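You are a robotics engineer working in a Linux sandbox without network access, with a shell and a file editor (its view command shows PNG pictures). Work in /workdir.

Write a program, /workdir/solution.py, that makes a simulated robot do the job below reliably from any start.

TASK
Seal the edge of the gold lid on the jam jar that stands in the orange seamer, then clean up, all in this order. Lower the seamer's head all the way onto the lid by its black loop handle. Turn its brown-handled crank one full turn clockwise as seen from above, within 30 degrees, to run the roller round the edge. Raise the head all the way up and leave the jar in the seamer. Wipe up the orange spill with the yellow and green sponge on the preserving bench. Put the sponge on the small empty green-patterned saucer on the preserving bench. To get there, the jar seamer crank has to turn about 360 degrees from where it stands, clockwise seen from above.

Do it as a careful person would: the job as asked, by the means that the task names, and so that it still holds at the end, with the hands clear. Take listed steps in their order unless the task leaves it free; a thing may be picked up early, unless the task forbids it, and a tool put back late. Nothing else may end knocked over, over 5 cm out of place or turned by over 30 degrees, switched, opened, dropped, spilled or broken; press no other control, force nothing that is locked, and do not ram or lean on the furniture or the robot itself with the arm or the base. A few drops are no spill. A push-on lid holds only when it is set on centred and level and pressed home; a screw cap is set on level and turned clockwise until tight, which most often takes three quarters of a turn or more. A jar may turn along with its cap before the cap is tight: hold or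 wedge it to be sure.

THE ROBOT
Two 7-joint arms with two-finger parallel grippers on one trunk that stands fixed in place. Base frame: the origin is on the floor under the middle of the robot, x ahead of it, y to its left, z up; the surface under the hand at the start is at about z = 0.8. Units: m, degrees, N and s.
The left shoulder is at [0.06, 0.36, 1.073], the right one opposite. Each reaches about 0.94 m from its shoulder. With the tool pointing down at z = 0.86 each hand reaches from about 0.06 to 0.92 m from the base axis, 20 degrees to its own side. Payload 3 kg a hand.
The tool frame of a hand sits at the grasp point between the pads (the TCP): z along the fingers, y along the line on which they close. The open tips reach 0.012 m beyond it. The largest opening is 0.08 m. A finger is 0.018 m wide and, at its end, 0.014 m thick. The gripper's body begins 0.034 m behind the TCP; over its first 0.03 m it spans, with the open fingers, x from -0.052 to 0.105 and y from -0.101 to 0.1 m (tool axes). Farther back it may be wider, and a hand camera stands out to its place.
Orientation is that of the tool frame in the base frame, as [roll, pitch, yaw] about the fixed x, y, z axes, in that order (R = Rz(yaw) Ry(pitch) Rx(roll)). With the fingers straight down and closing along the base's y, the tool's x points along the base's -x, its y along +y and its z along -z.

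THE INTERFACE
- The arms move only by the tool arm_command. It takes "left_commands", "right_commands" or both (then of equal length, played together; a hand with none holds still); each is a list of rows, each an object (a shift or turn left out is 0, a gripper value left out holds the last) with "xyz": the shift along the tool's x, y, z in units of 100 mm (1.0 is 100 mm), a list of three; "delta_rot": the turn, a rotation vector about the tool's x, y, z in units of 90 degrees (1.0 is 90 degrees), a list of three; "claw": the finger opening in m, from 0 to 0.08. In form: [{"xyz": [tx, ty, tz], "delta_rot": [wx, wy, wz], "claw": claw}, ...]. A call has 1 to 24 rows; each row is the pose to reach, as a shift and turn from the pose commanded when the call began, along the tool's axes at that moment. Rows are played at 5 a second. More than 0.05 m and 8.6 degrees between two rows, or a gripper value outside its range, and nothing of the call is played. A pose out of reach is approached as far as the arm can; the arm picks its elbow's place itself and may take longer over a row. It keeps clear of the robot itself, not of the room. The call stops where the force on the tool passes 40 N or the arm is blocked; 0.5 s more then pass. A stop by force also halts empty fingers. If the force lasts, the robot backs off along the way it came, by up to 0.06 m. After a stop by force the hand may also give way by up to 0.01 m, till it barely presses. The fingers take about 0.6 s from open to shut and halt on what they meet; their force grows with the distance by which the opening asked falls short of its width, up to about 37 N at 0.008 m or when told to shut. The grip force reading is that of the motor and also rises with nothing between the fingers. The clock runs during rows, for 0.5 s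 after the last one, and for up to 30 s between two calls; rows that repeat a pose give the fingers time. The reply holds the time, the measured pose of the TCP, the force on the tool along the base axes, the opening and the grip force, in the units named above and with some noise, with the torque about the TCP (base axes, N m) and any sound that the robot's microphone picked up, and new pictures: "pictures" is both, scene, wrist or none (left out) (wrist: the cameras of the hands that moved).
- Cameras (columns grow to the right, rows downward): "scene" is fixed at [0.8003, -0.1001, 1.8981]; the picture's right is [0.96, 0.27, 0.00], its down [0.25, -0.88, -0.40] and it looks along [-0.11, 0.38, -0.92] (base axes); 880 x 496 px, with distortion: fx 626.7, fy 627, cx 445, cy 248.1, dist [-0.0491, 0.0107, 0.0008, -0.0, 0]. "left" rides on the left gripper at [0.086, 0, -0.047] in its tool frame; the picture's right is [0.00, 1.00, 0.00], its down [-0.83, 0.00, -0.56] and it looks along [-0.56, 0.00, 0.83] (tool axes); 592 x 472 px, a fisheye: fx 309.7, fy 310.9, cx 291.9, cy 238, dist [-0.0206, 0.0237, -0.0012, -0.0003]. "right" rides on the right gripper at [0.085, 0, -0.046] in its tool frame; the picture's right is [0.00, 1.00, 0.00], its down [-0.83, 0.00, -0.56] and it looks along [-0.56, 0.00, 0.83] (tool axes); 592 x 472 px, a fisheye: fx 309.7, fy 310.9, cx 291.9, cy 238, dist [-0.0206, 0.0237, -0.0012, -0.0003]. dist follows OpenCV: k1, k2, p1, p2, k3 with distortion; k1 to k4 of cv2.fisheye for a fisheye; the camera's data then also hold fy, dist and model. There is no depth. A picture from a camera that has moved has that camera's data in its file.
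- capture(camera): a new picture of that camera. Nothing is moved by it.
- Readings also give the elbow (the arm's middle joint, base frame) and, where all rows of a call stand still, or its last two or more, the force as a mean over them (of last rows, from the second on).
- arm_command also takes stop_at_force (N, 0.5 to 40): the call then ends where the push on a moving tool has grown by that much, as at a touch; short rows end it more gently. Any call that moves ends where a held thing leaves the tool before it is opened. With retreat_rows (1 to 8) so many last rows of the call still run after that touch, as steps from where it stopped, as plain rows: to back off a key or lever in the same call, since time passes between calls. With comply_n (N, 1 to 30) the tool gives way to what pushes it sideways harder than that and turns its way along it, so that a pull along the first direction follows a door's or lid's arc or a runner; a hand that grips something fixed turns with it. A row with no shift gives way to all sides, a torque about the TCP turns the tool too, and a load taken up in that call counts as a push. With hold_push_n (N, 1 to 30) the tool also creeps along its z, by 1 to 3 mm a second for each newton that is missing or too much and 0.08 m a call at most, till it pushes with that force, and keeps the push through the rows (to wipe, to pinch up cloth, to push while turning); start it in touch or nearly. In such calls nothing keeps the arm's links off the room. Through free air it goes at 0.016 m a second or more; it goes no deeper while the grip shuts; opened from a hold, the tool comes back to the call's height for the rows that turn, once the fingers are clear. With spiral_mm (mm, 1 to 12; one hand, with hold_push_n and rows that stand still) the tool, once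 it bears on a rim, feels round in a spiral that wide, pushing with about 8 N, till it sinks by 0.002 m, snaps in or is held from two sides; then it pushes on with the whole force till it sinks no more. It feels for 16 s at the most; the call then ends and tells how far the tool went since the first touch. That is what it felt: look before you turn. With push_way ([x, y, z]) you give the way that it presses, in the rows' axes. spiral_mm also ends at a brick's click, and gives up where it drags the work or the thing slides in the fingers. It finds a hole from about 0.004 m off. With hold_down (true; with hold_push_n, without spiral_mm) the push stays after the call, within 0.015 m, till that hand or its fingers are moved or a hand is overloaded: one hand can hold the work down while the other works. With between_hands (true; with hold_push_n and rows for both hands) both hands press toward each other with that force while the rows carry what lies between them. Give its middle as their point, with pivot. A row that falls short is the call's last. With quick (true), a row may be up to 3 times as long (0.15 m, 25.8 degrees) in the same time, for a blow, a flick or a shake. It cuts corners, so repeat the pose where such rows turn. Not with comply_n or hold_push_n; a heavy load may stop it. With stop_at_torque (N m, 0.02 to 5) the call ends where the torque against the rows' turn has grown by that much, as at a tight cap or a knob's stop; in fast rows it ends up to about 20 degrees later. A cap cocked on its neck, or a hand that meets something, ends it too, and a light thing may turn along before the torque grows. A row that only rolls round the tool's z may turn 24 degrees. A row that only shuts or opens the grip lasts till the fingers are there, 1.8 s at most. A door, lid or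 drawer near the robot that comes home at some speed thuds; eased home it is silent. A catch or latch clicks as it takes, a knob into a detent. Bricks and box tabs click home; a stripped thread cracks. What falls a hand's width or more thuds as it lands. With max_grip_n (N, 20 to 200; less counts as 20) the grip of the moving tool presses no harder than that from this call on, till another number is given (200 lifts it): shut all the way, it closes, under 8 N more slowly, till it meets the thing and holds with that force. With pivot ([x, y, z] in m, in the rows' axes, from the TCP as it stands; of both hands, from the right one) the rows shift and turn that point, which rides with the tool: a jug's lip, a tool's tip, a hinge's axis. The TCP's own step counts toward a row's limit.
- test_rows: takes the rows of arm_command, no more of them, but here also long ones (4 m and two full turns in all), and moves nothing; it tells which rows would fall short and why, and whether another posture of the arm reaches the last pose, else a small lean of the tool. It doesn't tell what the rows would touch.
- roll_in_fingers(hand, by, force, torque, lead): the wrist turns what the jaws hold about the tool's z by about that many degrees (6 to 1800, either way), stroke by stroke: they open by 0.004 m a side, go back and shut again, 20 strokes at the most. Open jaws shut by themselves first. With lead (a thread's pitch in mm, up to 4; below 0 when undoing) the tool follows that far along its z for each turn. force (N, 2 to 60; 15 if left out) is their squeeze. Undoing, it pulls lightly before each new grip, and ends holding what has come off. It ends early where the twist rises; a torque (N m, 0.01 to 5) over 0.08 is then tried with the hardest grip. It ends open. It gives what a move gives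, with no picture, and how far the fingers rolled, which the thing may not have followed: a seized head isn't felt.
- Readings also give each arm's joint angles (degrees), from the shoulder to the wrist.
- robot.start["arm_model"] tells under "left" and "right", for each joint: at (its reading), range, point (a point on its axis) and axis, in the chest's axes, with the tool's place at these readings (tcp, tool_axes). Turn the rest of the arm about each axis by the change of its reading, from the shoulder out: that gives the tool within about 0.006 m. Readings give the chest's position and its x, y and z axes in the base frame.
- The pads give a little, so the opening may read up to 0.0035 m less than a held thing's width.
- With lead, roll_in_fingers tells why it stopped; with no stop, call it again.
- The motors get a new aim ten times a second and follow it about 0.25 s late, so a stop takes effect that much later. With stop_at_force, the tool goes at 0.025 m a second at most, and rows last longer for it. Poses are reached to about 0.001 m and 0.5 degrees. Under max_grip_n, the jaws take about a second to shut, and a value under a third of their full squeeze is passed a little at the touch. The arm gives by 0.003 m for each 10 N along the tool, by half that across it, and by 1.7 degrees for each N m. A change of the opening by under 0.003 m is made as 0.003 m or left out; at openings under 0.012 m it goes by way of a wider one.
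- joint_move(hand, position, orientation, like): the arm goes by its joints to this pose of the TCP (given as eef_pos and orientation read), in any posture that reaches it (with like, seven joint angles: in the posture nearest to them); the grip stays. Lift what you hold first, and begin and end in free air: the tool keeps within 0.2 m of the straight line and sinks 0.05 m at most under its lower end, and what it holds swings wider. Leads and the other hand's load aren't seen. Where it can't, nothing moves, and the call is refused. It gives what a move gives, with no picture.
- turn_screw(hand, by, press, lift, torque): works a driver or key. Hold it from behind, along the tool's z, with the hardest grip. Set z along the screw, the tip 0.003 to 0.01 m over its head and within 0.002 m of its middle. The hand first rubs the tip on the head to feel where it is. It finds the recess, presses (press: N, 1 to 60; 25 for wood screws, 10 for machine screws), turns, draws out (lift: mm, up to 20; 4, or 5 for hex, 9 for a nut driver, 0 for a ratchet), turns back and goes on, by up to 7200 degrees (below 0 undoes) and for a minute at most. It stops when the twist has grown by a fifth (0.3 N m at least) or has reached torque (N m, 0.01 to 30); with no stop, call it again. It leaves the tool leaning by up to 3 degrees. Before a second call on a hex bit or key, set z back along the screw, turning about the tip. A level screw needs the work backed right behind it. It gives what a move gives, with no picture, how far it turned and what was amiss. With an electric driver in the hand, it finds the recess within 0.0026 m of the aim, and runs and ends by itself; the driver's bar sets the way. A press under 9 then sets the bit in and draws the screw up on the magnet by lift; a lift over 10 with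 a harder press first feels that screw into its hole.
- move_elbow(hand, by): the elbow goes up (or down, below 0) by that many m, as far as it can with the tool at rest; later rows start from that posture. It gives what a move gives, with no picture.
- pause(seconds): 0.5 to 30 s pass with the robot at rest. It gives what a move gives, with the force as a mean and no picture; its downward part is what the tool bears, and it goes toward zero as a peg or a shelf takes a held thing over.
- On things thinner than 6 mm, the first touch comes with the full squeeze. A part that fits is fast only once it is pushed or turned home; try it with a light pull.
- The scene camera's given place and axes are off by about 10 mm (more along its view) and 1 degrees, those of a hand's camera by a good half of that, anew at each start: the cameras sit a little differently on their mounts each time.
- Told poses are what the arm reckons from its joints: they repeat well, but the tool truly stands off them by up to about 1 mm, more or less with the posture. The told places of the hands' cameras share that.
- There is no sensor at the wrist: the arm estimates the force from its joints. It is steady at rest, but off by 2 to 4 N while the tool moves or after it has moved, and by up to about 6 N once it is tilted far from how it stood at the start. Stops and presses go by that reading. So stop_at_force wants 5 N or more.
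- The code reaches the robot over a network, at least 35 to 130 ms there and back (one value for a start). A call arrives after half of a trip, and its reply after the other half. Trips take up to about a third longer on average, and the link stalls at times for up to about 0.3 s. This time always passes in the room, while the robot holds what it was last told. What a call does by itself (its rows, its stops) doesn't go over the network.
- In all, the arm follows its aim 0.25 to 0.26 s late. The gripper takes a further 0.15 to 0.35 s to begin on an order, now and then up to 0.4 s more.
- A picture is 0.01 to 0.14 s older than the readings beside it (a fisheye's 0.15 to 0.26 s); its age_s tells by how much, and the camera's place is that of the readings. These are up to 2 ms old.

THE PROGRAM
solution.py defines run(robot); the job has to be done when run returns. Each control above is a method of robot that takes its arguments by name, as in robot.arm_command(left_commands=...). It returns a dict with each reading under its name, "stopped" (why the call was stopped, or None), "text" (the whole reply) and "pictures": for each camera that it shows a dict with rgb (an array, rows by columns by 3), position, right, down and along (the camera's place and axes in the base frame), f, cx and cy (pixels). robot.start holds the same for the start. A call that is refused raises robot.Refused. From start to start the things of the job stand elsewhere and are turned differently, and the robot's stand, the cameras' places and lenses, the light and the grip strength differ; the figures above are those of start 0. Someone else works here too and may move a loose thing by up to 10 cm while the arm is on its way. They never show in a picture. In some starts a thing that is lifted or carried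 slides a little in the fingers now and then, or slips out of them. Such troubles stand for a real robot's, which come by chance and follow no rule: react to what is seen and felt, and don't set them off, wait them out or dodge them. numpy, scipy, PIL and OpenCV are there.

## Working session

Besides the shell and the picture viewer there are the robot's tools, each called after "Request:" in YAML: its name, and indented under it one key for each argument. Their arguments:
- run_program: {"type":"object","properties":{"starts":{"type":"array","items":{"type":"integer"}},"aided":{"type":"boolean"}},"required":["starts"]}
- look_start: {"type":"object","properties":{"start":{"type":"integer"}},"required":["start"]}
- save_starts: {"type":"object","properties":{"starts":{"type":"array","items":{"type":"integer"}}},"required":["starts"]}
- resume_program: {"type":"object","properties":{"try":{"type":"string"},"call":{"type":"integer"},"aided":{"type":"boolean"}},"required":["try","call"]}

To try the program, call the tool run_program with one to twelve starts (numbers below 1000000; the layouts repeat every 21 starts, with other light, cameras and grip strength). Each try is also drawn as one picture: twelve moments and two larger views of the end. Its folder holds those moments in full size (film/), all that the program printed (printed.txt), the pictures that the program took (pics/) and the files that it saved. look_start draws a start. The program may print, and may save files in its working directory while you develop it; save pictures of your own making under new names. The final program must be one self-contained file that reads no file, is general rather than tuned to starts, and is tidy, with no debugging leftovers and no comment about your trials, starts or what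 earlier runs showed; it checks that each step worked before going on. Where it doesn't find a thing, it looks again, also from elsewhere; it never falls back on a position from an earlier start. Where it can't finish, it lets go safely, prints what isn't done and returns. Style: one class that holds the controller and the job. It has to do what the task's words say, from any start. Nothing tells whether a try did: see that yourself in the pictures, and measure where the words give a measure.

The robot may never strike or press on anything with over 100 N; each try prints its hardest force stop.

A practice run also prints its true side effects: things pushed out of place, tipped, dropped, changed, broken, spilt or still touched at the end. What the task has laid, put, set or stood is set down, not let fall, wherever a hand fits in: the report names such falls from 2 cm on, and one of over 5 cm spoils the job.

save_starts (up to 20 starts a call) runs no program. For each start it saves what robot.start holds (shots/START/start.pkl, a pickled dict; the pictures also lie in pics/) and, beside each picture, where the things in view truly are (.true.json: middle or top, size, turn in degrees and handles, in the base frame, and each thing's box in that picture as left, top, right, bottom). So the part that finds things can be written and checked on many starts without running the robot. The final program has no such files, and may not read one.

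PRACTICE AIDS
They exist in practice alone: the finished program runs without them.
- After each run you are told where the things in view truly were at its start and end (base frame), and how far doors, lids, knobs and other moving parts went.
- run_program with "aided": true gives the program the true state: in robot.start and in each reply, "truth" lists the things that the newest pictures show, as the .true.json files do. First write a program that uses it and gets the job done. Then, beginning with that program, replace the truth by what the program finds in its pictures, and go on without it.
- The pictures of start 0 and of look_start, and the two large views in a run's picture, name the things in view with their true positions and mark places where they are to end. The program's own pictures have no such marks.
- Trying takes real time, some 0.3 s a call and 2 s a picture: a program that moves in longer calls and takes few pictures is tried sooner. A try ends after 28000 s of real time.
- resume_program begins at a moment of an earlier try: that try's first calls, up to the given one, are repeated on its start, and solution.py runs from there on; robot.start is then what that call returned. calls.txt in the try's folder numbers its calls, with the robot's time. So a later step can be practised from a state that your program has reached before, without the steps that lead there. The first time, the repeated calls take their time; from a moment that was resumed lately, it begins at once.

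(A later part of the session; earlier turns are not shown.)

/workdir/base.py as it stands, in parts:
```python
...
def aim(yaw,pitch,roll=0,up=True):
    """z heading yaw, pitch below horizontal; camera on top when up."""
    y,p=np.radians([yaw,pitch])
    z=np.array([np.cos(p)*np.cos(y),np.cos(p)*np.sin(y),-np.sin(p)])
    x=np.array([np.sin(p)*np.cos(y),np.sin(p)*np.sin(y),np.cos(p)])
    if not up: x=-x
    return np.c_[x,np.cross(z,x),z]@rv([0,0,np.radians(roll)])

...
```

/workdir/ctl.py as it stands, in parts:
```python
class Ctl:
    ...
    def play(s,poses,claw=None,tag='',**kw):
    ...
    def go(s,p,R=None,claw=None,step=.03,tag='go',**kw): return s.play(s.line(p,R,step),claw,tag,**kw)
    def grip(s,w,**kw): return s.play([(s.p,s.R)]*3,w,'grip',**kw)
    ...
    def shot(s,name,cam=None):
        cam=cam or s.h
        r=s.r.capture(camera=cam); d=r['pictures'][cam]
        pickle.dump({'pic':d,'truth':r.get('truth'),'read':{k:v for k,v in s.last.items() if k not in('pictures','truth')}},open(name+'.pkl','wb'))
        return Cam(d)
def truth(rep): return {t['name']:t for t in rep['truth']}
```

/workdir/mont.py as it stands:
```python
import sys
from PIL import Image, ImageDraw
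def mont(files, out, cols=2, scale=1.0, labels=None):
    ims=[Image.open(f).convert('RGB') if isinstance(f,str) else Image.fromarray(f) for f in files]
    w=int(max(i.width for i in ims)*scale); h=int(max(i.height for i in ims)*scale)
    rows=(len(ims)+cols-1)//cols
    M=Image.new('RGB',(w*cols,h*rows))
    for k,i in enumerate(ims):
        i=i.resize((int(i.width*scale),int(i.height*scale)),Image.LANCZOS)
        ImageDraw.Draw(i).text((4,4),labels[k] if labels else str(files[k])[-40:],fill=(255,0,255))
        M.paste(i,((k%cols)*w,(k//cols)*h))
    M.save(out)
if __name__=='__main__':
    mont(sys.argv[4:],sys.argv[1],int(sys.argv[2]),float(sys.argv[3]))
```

View /workdir/v/a.png

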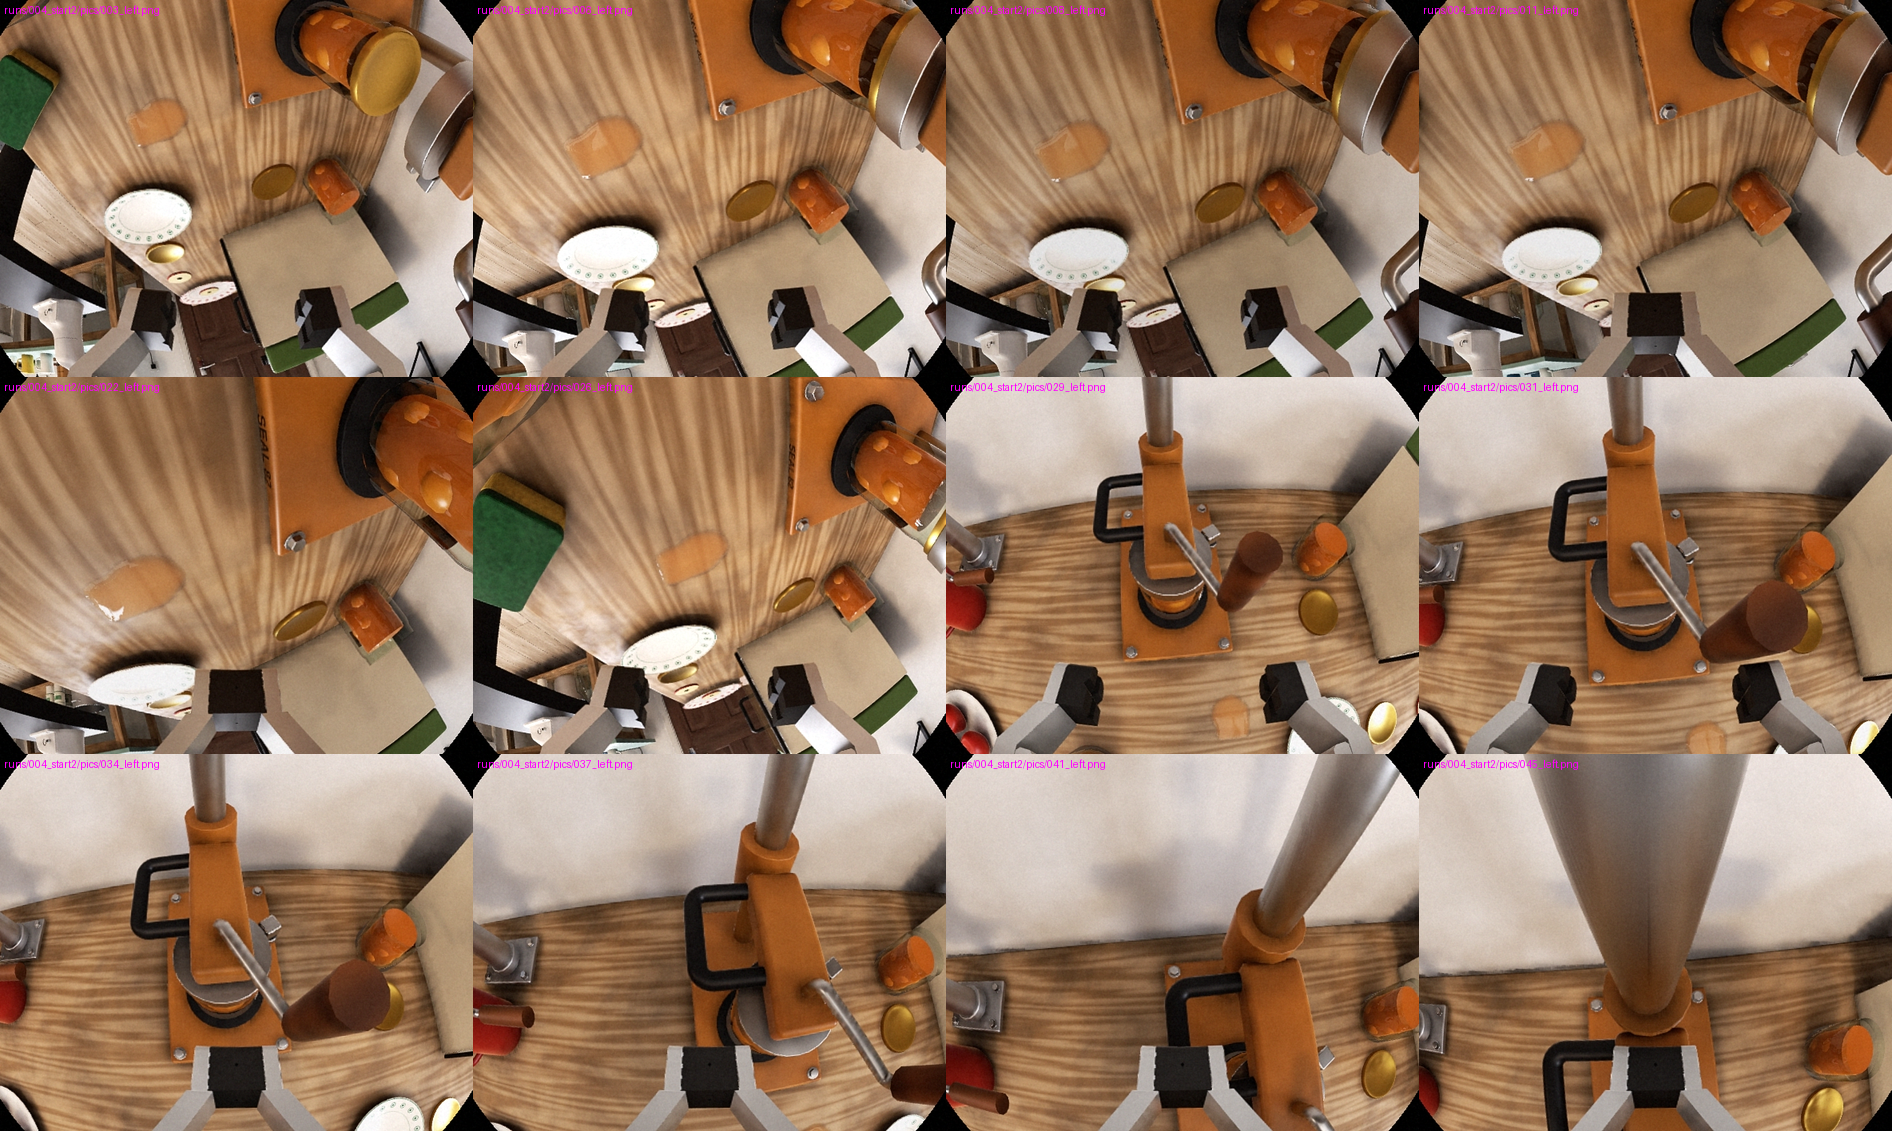

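```bash
cd /workdir; cat > e2.py <<'EOF'
def run(robot):
    c=Ctl(robot); T=truth(robot.start)
    P=np.array(T['jar seamer crank']['pivot']); P[2]=0
    RL=aim(-35,25,-90)
    g=P+[.025,.071,1.037]
    assert c.go([.6,P[1]+.15,1.25],aim(-10,75,-90))
    assert c.go(P+[-.15,.2,1.15],RL,claw=.045)
    assert c.go(g-.10*RL[:,2])
    c.shot('a')
    assert c.go(g-.04*RL[:,2]); c.shot('b')
    assert c.go(g,stop_at_force=10); c.shot('c'); c.shot('c_s','scene')
    c.grip(0,max_grip_n=30); c.shot('d')
    for k in range(8):
        if not c.go(c.p-[0,0,.01],stop_at_force=25,step=.005): break
    c.shot('e'); c.shot('e_s','scene')
    c.grip(.045); 
    assert c.go(c.p-.10*RL[:,2]); c.shot('f')
    RK=aim(-5,31)
    k0=P+[-.085,0,1.068]
    assert c.go(P+[-.13,.13,1.12],RL,claw=.06)
    assert c.go(P+[-.16,.08,1.13],aim(-15,35,-45))
    assert c.go(k0-.07*RK[:,2],RK,claw=.06); c.shot('g')
    assert c.go(k0,stop_at_force=10); c.shot('h')
    c.grip(0,max_grip_n=25); c.shot('i')
    for a in range(0,360,30):
        th=np.radians(180-a-np.arange(1,7)*5)
        if not c.play([(P+[.085*np.cos(t),.085*np.sin(t),1.068],RK) for t in th],tag='crank%d'%(a+30)): break
        if a%60==30: c.shot('k%d'%(a+30))
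    c.shot('j_s','scene')
    c.grip(.06)
    c.go(c.p-.06*RK[:,2],stop_at_force=8); c.shot('l')
EOF
cat base.py ctl.py e2.py > solution.py
```

```text
(no output)
```

Request:
run_program:
  starts: [2]
  aided: true

```text
start 2: the program ran to its end; ended at 60 s after 44 calls; force stops 1, the hardest at 40 N; side effects: spare sponge was laid on the spill, not wiped over it; picture: runs/005_start2/film.png
truly, at the start (base frame, m): jar seamer head middle [0.94, 0.297, 1.027], slid to 0.04 (shut 0.0, open 0.106); jar seamer crank middle [0.847, 0.283, 1.099], turned to 0.0 degrees (shut 0.0, open 360.0); sponge middle [0.569, 0.329, 0.816]; saucer middle [0.623, 0.063, 0.809], turned -173.0 degrees; fruit dryer dial middle [0.721, -0.35, 1.078], turned to 0.0 degrees (shut 0.0, open 180.0)
truly, at the end (base frame, m): jar seamer head middle [0.94, 0.297, 0.963], slid to 0.1042 (shut 0.0, open 0.106); jar seamer crank middle [0.963, 0.325, 1.035], turned to 153.5 degrees (shut 0.0, open 360.0); sponge middle [0.569, 0.329, 0.816]; saucer middle [0.623, 0.063, 0.809], turned -173.0 degrees; canning lid middle [0.91, 0.29, 0.93], turned 0.0 degrees; open apricot jam jar middle [0.91, 0.29, 0.873], turned 0.0 degrees; tomato press crank middle [0.91, 0.584, 0.963], turned to -0.0 degrees (shut 0.0, open 360.0); open apricot jam jar middle [0.95, 0.02, 0.853], turned 0.0 degrees; cucumbers jar middle [1.015, 0.375, 1.502], turned -70.0 degrees; fruit dryer dial middle [0.721, -0.35, 1.078], turned to 0.0 degrees (shut 0.0, open 180.0); cucumbers jar middle [1.015, 0.253, 1.502], turned -105.0 degrees; open apricot jam jar middle [0.63, 0.44, 0.853], turned -90.0 degrees; canning lid middle [0.85, 0.03, 0.803], turned 0.0 degrees
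truly, parts that move: jar seamer head slides from 0 (shut) to 106 (open) mm: 40 at the start, 40 to 104.2 on the way, 104.2 at the end; jar seamer crank turns from 0 (shut) to 360 (open) degrees: 0 at the start, -0.4 to 153.8 on the way, 153.5 at the end; fruit dryer dial turns from 0 (shut) to 180 (open) degrees: 0 at the start, 0 to 0 on the way, 0 at the end; tomato press crank turns from 0 (shut) to 360 (open) degrees: -0 at the start, -0 to -0 on the way, -0 at the end
 0.0]  []
go t 35.5 p [0.7494, 0.3701, 1.1295] err [-0.6  0.1 -0.5] F [-2.0, -0.8, -1.8] T [0.03, -0.4, 0.22] w 0.0598 g 0.0 q [-35, 10, 40, 116, 64, 5, -210] [0.1042, 0.0]  []
go t 37.7 p [0.765, 0.2958, 1.1033] err [-0.2  0.6 -0.8] F [-1.3, -1.9, 1.2] T [0.11, 0.07, 0.33] w 0.0598 g 0.0 q [-7, 16, 19, 120, 30, -16, -210] [0.1042, 0.0]  []
go t 41.2 p [0.824, 0.2897, 1.0668] err [-1.  -0.3 -1.2] F [-3.5, -2.1, 1.7] T [0.29, -0.06, 0.32] w 0.0598 g 0.1 q [0, 28, 12, 107, 28, -15, -210] [0.1042, 0.0]  []
grip t 43.8 p [0.8239, 0.2898, 1.0669] err [-1.1 -0.2 -1.1] F [-3.8, -1.7, 2.0] T [0.5, -0.03, 0.57] w 0.0218 g 25.2 q [0, 28, 12, 107, 28, -15, -210] [0.1042, -0.4]  []
crank30 t 45.7 p [0.8326, 0.3258, 1.0673] err [-3.8 -6.7 -0.7] F [-9.6, -12.3, -0.4] T [0.36, -0.18, 0.24] w 0.0218 g 25.7 q [-11, 29, 20, 106, 21, -14, -208] [0.1042, 24.8]  []
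crank60 t 47.5 p [0.8642, 0.3607, 1.0674] err [-3.3 -2.9 -0.6] F [-10.4, -6.6, 1.4] T [0.33, -0.07, 0.29] w 0.0218 g 25.8 q [-14, 34, 20, 98, 18, -10, -208] [0.1042, 56.1]  []
crank90 t 49.5 p [0.9062, 0.3742, 1.0675] err [-3.8 -0.8 -0.5] F [-13.3, -4.0, 0.2] T [0.24, -0.1, 0.32] w 0.0218 g 25.2 q [-12, 41, 15, 86, 9, -4, -200] [0.1042, 83.9]  []
crank120 t 51.3 p [0.9498, 0.3686, 1.0673] err [-2.7  5.  -0.7] F [-11.4, 5.1, -0.1] T [0.21, -0.19, 0.29] w 0.0218 g 24.5 q [-8, 50, 12, 70, 0, 2, -191] [0.1042, 110.9]  []
crank150 t 53.3 p [0.9841, 0.3466, 1.0678] err [ 0.5 14.1 -0.2] F [0.8, 17.9, 0.1] T [-0.12, -0.71, -0.18] w 0.0211 g 22.9 q [-4, 60, 9, 53, -1, 8, -188] [0.1042, 137.4]  []
crank180 t 54.8 p [0.9973, 0.3269, 1.0675] err [ 2.3 36.9 -0.5] F [12.1, -9.5, 1.1] T [0.35, -0.05, 0.7] w 0.0211 g 23.0 q [-1, 66, 7, 40, -2, 14, -185] [0.1042, 153.8] STOP stopped in row 5 (left hand): the force on the tool passed its limit at 40 N (the readings are from after the stop); the commanded pose is now the measured one ['stops so far: 1, the hardest at 40 N', 'stopped in row 5 (left hand): the force on the tool passed its limit at 40 N (the readings are from after the stop); the commanded pose is now the measured one']
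grip t 57.0 p [0.9972, 0.3272, 1.0674] err [-0.1  0.3 -0.1] F [-1.0, -4.2, 1.2] T [0.32, 0.01, 0.49] w 0.0602 g 0.1 q [-1, 67, 6, 39, -2, 15, -185] [0.1042, 153.5]  ['stops so far: 1, the hardest at 40 N']
go t 60.0 p [0.9441, 0.3317, 1.099] err [-2.   0.3  0.6] F [-1.9, -1.7, 1.8] T [0.18, 0.11, 0.27] w 0.0602 g 0.1 q [-4, 46, 8, 72, -3, 3, -183] [0.1042, 153.5]  ['stops so far: 1, the hardest at 40 N']
```

```bash
cd /workdir; D=$(ls -d runs/* | tail -1); cut -c1-250 $D/printed.txt; R=$D/pics; python3 mont.py v/a.png 4 0.8 $(ls $R/*left.png | sed -n 2,17p)
```

```text
go t 4.0 p [0.5996, 0.4398, 1.2503] err [-0.4 -0.2  0.3] F [-0.9, -1.8, -0.7] T [0.21, -0.08, 0.17] w 0.0799 g 0.1 q [25, -14, -31, 109, -3, 68, -106] [0.04, 0.0]  []
go t 7.4 p [0.7599, 0.489, 1.1511] err [-0.1 -1.   1.1] F [-1.5, -2.2, -0.2] T [0.08, -0.08, 0.41] w 0.0449 g 0.1 q [23, 18, -47, 104, 91, 57, -196] [0.04, 0.0]  []
go t 9.8 p [0.8601, 0.4131, 1.0798] err [-0.7  0.1  0.5] F [-2.5, -2.7, -0.7] T [0.05, -0.09, 0.5] w 0.0449 g 0.1 q [20, 37, -38, 87, 102, 52, -194] [0.04, 0.0]  []
go t 11.1 p [0.9047, 0.3818, 1.0542] err [-0.6  0.   0.3] F [-1.5, -2.9, -0.2] T [0.07, -0.03, 0.4] w 0.0449 g 0.2 q [19, 47, -37, 76, 105, 51, -190] [0.04, 0.0]  []
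go t 14.3 p [0.9351, 0.3608, 1.0374] err [ 0.1 -0.2  0.4] F [-4.6, -3.2, -0.2] T [0.06, -0.17, 0.66] w 0.0449 g 0.0 q [17, 54, -36, 66, 105, 48, -186] [0.04, 0.0]  []
grip t 16.1 p [0.935, 0.3604, 1.0373] err [ 0.  -0.6  0.3] F [-6.0, -4.7, -0.4] T [0.14, -0.52, 0.35] w 0.0197 g 30.9 q [17, 54, -36, 66, 106, 48, -188] [0.0409, 0.0]  []
go t 17.5 p [0.9351, 0.3605, 1.0302] err [ 0.1 -0.5  3.2] F [-4.1, -4.1, 3.2] T [0.2, -0.45, 0.41] w 0.0197 g 30.9 q [17, 54, -35, 66, 106, 48, -189] [0.048, 0.0]  []
go t 18.7 p [0.9349, 0.3604, 1.0203] err [-0.1 -0.6  3.3] F [-3.6, -2.1, 3.1] T [0.23, -1.01, 0.23] w 0.0194 g 30.2 q [17, 55, -34, 66, 107, 48, -190] [0.0581, 0.0]  []
go t 19.9 p [0.9348, 0.3604, 1.01] err [-0.2 -0.6  3. ] F [-2.0, -2.1, 3.7] T [0.36, -0.16, -0.01] w 0.0194 g 30.7 q [16, 56, -34, 66, 108, 48, -191] [0.0684, 0.0]  []
go t 21.2 p [0.9346, 0.36, 0.9992] err [-0.4 -1.   2.2] F [-2.0, -6.6, 2.1] T [0.22, -0.91, 0.32] w 0.0194 g 31.6 q [16, 56, -33, 66, 108, 48, -192] [0.0792, 0.0]  []
go t 22.4 p [0.9347, 0.3604, 0.9901] err [-0.3 -0.6  3.1] F [-2.5, -5.5, 3.9] T [0.34, -0.3, 0.23] w 0.0194 g 31.1 q [16, 57, -33, 66, 109, 48, -193] [0.0882, 0.0]  []
go t 23.6 p [0.9346, 0.3603, 0.9793] err [-0.4 -0.7  2.3] F [-2.4, -4.7, 5.0] T [0.56, -0.17, 0.03] w 0.0194 g 31.6 q [15, 58, -32, 66, 110, 47, -194] [0.0989, 0.0]  []
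go t 24.9 p [0.9346, 0.3602, 0.9741] err [-0.4 -0.8  7.1] F [-5.6, -3.0, 11.4] T [0.33, -0.32, 0.17] w 0.0194 g 31.2 q [15, 58, -32, 65, 110, 47, -194] [0.1041, 0.0]  []
go t 26.1 p [0.9346, 0.3602, 0.9738] err [-0.4 -0.8 16.8] F [-7.6, -3.2, 25.0] T [0.26, -0.49, 0.26] w 0.019 g 31.1 q [15, 58, -32, 65, 111, 47, -195] [0.1042, 0.0]  []
grip t 28.8 p [0.9344, 0.36, 0.9739] err [-0.6 -1.  16.9] F [-2.5, -3.5, 0.5] T [0.18, -0.05, 0.57] w 0.0445 g 0.0 q [15, 58, -31, 66, 111, 47, -197] [0.1042, 0.0]  []
go t 30.2 p [0.8604, 0.4122, 0.9992] err [-0.4 -0.8 -0.1] F [-0.1, -2.6, -1.1] T [0.06, -0.09, 0.35] w 0.0445 g 0.0 q [16, 42, -33, 88, 108, 52, -203] [0.1042, 0.0]  []
go t 32.0 p [0.7799, 0.42, 1.1194] err [-0.1  0.  -0.6] F [-1.1, -2.8, -0.6] T [0.23, -0.07, 0.44] w 0.0598 g 0.1 q [24, 19, -39, 105, 95, 49, -198] [0.1042, 0.0]  []
go t 35.5 p [0.7494, 0.3701, 1.1295] err [-0.6  0.1 -0.5] F [-2.0, -0.8, -1.8] T [0.03, -0.4, 0.22] w 0.0598 g 0.0 q [-35, 10, 40, 116, 64, 5, -210] [0.1042, 0.0]  []
go t 37.7 p [0.765, 0.2958, 1.1033] err [-0.2  0.6 -0.8] F [-1.3, -1.9, 1.2] T [0.11, 0.07, 0.33] w 0.0598 g 0.0 q [-7, 16, 19, 120, 30, -16, -210] [0.1042, 0.0]  []
go t 41.2 p [0.824, 0.2897, 1.0668] err [-1.  -0.3 -1.2] F [-3.5, -2.1, 1.7] T [0.29, -0.06, 0.32] w 0.0598 g 0.1 q [0, 28, 12, 107, 28, -15, -210] [0.1042, 0.0]  []
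grip t 43.8 p [0.8239, 0.2898, 1.0669] err [-1.1 -0.2 -1.1] F [-3.8, -1.7, 2.0] T [0.5, -0.03, 0.57] w 0.0218 g 25.2 q [0, 28, 12, 107, 28, -15, -210] [0.1042, -0.4]  []
crank30 t 45.7 p [0.8326, 0.3258, 1.0673] err [-3.8 -6.7 -0.7] F [-9.6, -12.3, -0.4] T [0.36, -0.18, 0.24] w 0.0218 g 25.7 q [-11, 29, 20, 106, 21, -14, -208] [0.1042, 24.8]  []
crank60 t 47.5 p [0.8642, 0.3607, 1.0674] err [-3.3 -2.9 -0.6] F [-10.4, -6.6, 1.4] T [0.33, -0.07, 0.29] w 0.0218 g 25.8 q [-14, 34, 20, 98, 18, -10, -208] [0.1042, 56.1]  []
crank90 t 49.5 p [0.9062, 0.3742, 1.0675] err [-3.8 -0.8 -0.5] F [-13.3, -4.0, 0.2] T [0.24, -0.1, 0.32] w 0.0218 g 25.2 q [-12, 41, 15, 86, 9, -4, -200] [0.1042, 83.9]  []
crank120 t 51.3 p [0.9498, 0.3686, 1.0673] err [-2.7  5.  -0.7] F [-11.4, 5.1, -0.1] T [0.21, -0.19, 0.29] w 0.0218 g 24.5 q [-8, 50, 12, 70, 0, 2, -191] [0.1042, 110.9]  []
crank150 t 53.3 p [0.9841, 0.3466, 1.0678] err [ 0.5 14.1 -0.2] F [0.8, 17.9, 0.1] T [-0.12, -0.71, -0.18] w 0.0211 g 22.9 q [-4, 60, 9, 53, -1, 8, -188] [0.1042, 137.4]  []
crank180 t 54.8 p [0.9973, 0.3269, 1.0675] err [ 2.3 36.9 -0.5] F [12.1, -9.5, 1.1] T [0.35, -0.05, 0.7] w 0.0211 g 23.0 q [-1, 66, 7, 40, -2, 14, -185] [0.1042, 153.8] STOP stopped in row 5 (left hand): the force on the tool passed its limit at 40 N
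grip t 57.0 p [0.9972, 0.3272, 1.0674] err [-0.1  0.3 -0.1] F [-1.0, -4.2, 1.2] T [0.32, 0.01, 0.49] w 0.0602 g 0.1 q [-1, 67, 6, 39, -2, 15, -185] [0.1042, 153.5]  ['stops so far: 1, the hardest at 40 N']
go t 60.0 p [0.9441, 0.3317, 1.099] err [-2.   0.3  0.6] F [-1.9, -1.7, 1.8] T [0.18, 0.11, 0.27] w 0.0602 g 0.1 q [-4, 46, 8, 72, -3, 3, -183] [0.1042, 153.5]  ['stops so far: 1, the hardest at 40 N']
```

View /workdir/v/a.png

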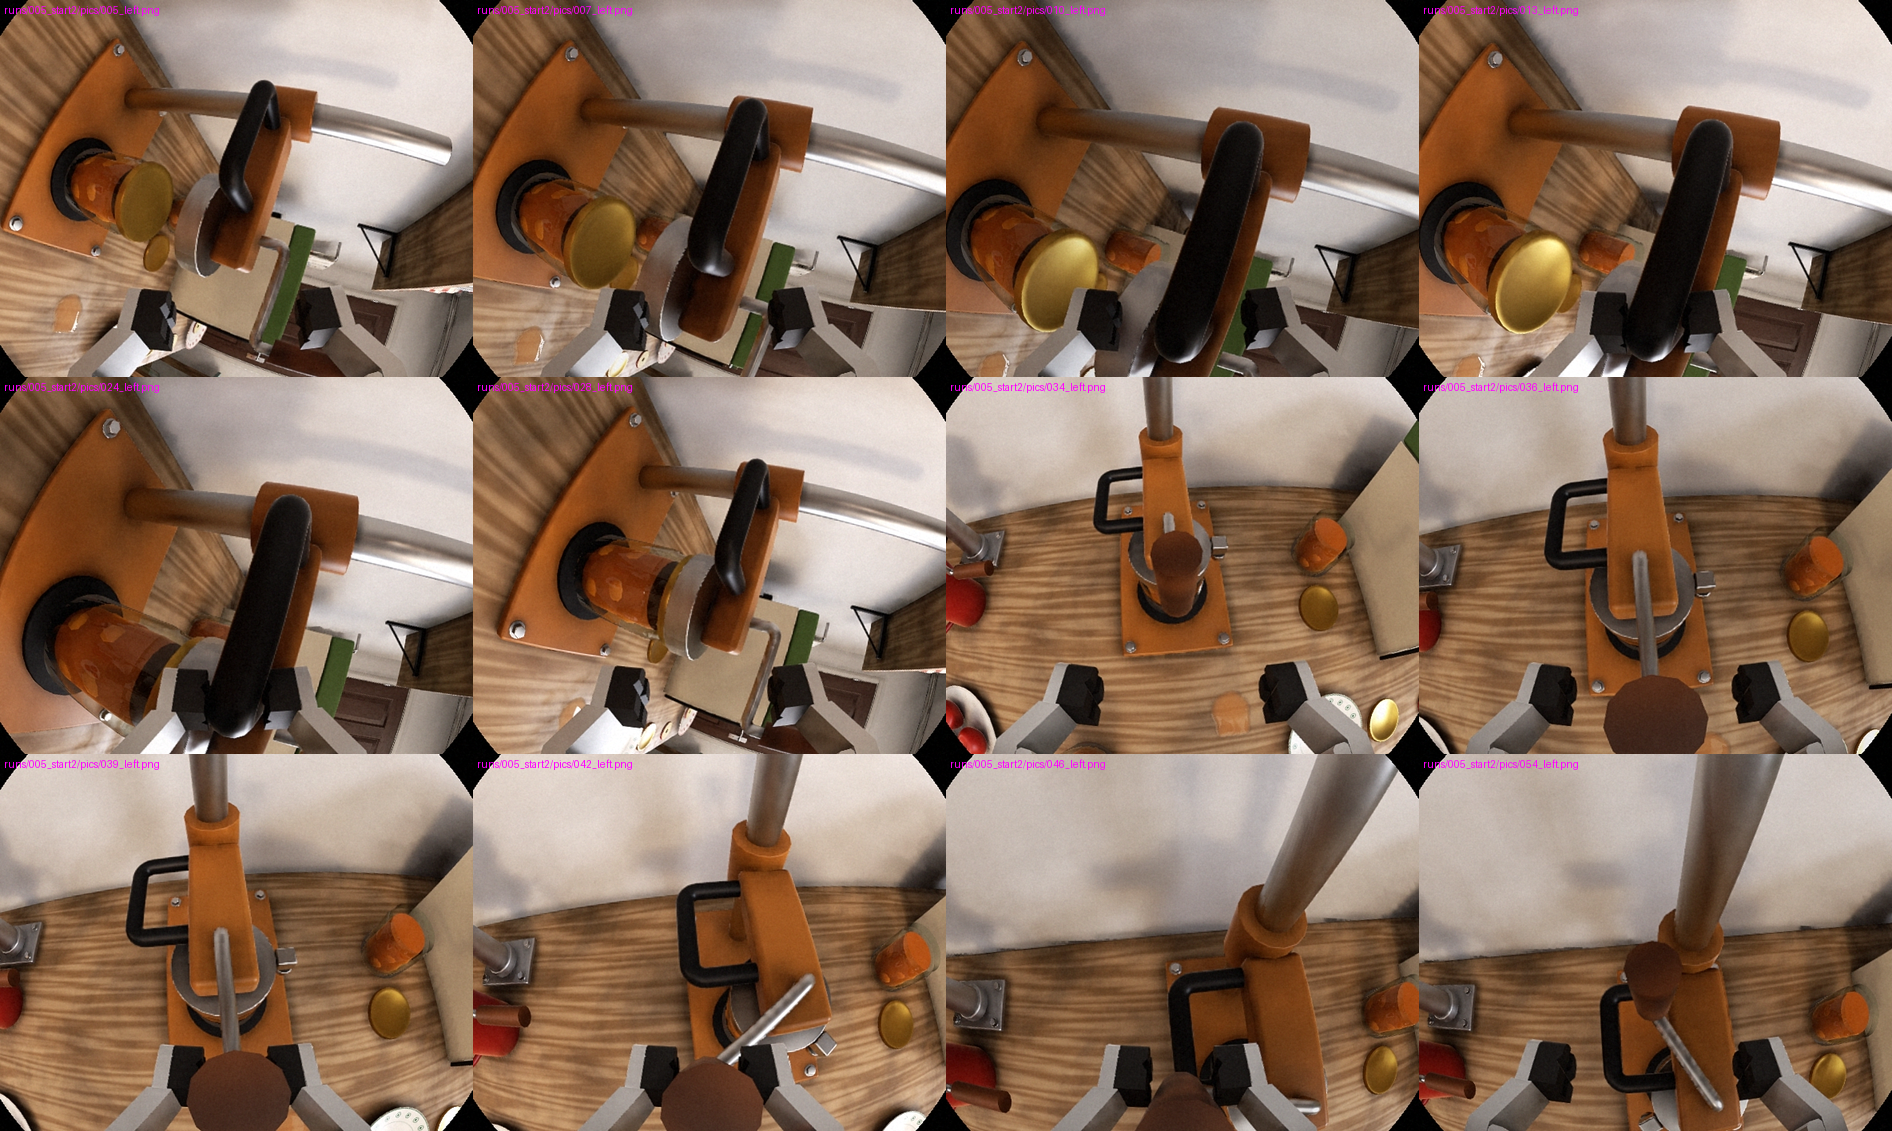

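```bash
cd /workdir; cat > e3.py <<'EOF'
def run(robot):
    c=Ctl(robot); T=truth(robot.start)
    P=np.array(T['jar seamer crank']['pivot']); P[2]=0
    RL=aim(-35,25,-90)
    g=P+[.025,.071,1.037]
    assert c.go(P+[-.3,.03,1.25],aim(0,90,-90)); c.shot('v1')
    assert c.go(P+[-.28,0,1.22],aim(-5,56)); c.shot('v2')
    assert c.go(P+[-.2,.03,1.2],aim(-5,35)); c.shot('v3')
    assert c.go(P+[-.17,.14,1.15],aim(-5,35,-80),claw=.045)
    assert c.go(g-.10*RL[:,2],RL)
    c.shot('v4')
    assert c.go(g-.02*RL[:,2])
    assert c.go(g,stop_at_force=10)
    c.grip(0,max_grip_n=30)
    c.go(c.p-[0,0,.08],stop_at_force=15,step=.005)
    c.grip(.045); 
    assert c.go(c.p-.10*RL[:,2]); c.shot('v5')
    assert c.go(P+[-.17,.12,1.13],aim(-5,35,-80),claw=.05)
    def at(a,ya,pitch):
        t=np.radians(180-a); p=P+[.085*np.cos(t),.085*np.sin(t),1.07]
        return p,aim(-7+ya,pitch)
    k0,RK=at(0,0,35)
    assert c.go(k0-.07*RK[:,2],RK,claw=.05); c.shot('v6')
    assert c.go(k0,stop_at_force=10)
    for a in range(0,360,30):
        pitch=31+5*np.cos(np.radians(a+15))
        assert c.go(*at(a,15,pitch),tag='back')
        c.grip(0,max_grip_n=25)
        if not c.play([at(a+k,15-k,pitch) for k in range(5,31,5)],tag='crank%d'%(a+30)): break
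        if a%60==30: c.shot('k%d'%(a+30))
        c.grip(.045)
    assert c.go(*at(0,0,35),tag='back')
    c.go(c.p-.07*RK[:,2],stop_at_force=8); c.shot('v7')
    assert c.go(P+[-.17,.12,1.13],aim(-5,35,-80),claw=.045)
    g[2]-=.064
    assert c.go(g-.10*RL[:,2],RL)
    assert c.go(g-.02*RL[:,2])
    assert c.go(g,stop_at_force=10)
    c.grip(0,max_grip_n=30)
    c.go(c.p+[0,0,.125],stop_at_force=15,step=.0055)
    c.grip(.045)
    assert c.go(c.p-.10*RL[:,2]); c.shot('v8')
    assert c.go(P+[-.22,.14,1.18],aim(-5,45,-80),claw=.08)
    assert c.go(P+[-.3,.03,1.2],aim(0,90,-90)); c.shot('v9')
EOF
cat base.py ctl.py e3.py > solution.py
```

```text
(no output)
```

Request:
run_program:
  starts: [2]
  aided: true

```text
start 2: the program ran to its end; ended at 161 s after 89 calls; force stops 0; side effects: spare sponge was laid on the spill, not wiped over it; picture: runs/006_start2/film.png
truly, at the start (base frame, m): jar seamer head middle [0.94, 0.297, 1.027], slid to 0.04 (shut 0.0, open 0.106); jar seamer crank middle [0.847, 0.283, 1.099], turned to 0.0 degrees (shut 0.0, open 360.0); sponge middle [0.569, 0.329, 0.816]; saucer middle [0.623, 0.063, 0.809], turned -173.0 degrees; fruit dryer dial middle [0.721, -0.35, 1.078], turned to 0.0 degrees (shut 0.0, open 180.0)
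truly, at the end (base frame, m): jar seamer head middle [0.94, 0.297, 0.964], slid to 0.103 (shut 0.0, open 0.106); jar seamer crank middle [0.848, 0.276, 1.036], turned to 354.3 degrees (shut 0.0, open 360.0); sponge middle [0.569, 0.329, 0.816]; saucer middle [0.623, 0.063, 0.809], turned -173.0 degrees; open apricot jam jar middle [0.63, 0.44, 0.853], turned -90.0 degrees; canning lid middle [0.91, 0.29, 0.93], turned 0.0 degrees; fruit dryer dial middle [0.721, -0.35, 1.078], turned to 0.0 degrees (shut 0.0, open 180.0)
truly, parts that move: jar seamer head slides from 0 (shut) to 106 (open) mm: 40 at the start, 40 to 104.2 on the way, 103 at the end; jar seamer crank turns from 0 (shut) to 360 (open) degrees: 0 at the start, -0.4 to 354.3 on the way, 354.3 at the end; fruit dryer dial turns from 0 (shut) to 180 (open) degrees: 0 at the start, 0 to 0 on the way, 0 at the end; tomato press crank turns from 0 (shut) to 360 (open) degrees: -0 at the start, -0 to -0 on the way, -0 at the end
3.9] F [-1.2, -3.8, -0.6] T [0.24, -0.14, 0.5] w 0.0449 g 0.0 q [-41, 38, 49, 103, -41, 2, -174] [0.1042, 354.3]  []
back t 137.7 p [0.8284, 0.2908, 1.0733] err [3.4 0.8 3.3] F [-1.3, -3.2, -1.1] T [0.29, -0.27, 0.29] w 0.0449 g 0.0 q [-11, 28, 13, 102, -43, -3, -145] [0.1042, 354.3]  []
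go t 141.1 p [0.7734, 0.2975, 1.1146] err [5.3 0.5 4.4] F [-1.1, -1.6, -1.1] T [0.2, -0.17, 0.32] w 0.0449 g 0.0 q [-21, 16, 22, 115, -40, -3, -148] [0.1042, 354.3]  []
go t 144.7 p [0.744, 0.4095, 1.1342] err [ 4.  -0.5  4.2] F [-0.8, -4.0, -0.9] T [0.34, -0.12, 0.43] w 0.0449 g 0.2 q [-59, 13, 57, 123, 2, -3, -114] [0.1042, 354.3]  []
go t 146.6 p [0.8617, 0.413, 1.0162] err [0.9 0.  0.9] F [-1.8, -1.3, -0.2] T [0.08, -0.11, 0.39] w 0.0449 g 0.0 q [-57, 66, 68, 94, -11, 8, -146] [0.1042, 354.3]  []
go t 148.0 p [0.9204, 0.3714, 0.9809] err [ 0.2  0.  -0.6] F [-1.7, -1.6, 0.1] T [0.05, 0.01, 0.36] w 0.0449 g 0.1 q [-43, 73, 64, 76, -12, 11, -147] [0.1042, 354.3]  []
go t 149.4 p [0.9347, 0.3615, 0.9721] err [-0.3  0.5 -0.9] F [-3.5, -2.3, -0.8] T [0.09, -0.26, 0.55] w 0.0449 g 0.0 q [-39, 76, 63, 71, -12, 12, -147] [0.1042, 354.3]  []
grip t 151.1 p [0.9353, 0.3605, 0.9747] err [ 0.3 -0.5  1.7] F [-0.6, -2.3, 2.1] T [0.05, -0.62, 0.09] w 0.0207 g 31.0 q [-39, 76, 64, 71, -12, 12, -148] [0.1041, 354.3]  []
go t 152.4 p [0.9351, 0.3604, 0.9757] err [ 1.000e-01 -6.000e-01 -1.223e+02] F [-5.5, -2.0, -5.9] T [0.13, -0.46, -0.01] w 0.0204 g 31.0 q [-40, 76, 64, 71, -13, 12, -148] [0.103, 354.3] STOP stopped in row 3 (left hand): the force on the tool changed by as much as was asked; the commanded pose now lies on the row's line, as far along as the tool got ["stopped in row 3 (left hand): the force on the tool changed by as much as was asked; the commanded pose now lies on the row's line, as far along as the tool got"]
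grip t 154.4 p [0.9349, 0.3603, 0.9757] err [-0.2 -0.1  0. ] F [-2.1, -2.4, -1.2] T [0.03, -0.15, 0.53] w 0.0452 g 0.0 q [-40, 76, 64, 71, -13, 11, -148] [0.103, 354.3]  []
go t 155.9 p [0.8623, 0.4127, 1.0187] err [1.4 0.3 0.7] F [-1.3, -2.3, -0.1] T [0.06, -0.04, 0.36] w 0.0452 g 0.0 q [-58, 66, 69, 94, -13, 8, -145] [0.103, 354.3]  []
go t 158.6 p [0.6946, 0.4303, 1.1842] err [4.6 0.3 4.2] F [-1.5, -1.1, 0.5] T [0.18, -0.14, 0.21] w 0.0799 g 0.0 q [-115, 13, 110, 124, -8, 18, -107] [0.103, 354.3]  []
go t 160.8 p [0.616, 0.3208, 1.2075] err [6.  0.8 7.5] F [0.0, 0.0, -1.5] T [0.04, 0.01, 0.13] w 0.0799 g 0.1 q [-118, 0, 122, 98, 1, 84, -86] [0.103, 354.3]  []
```

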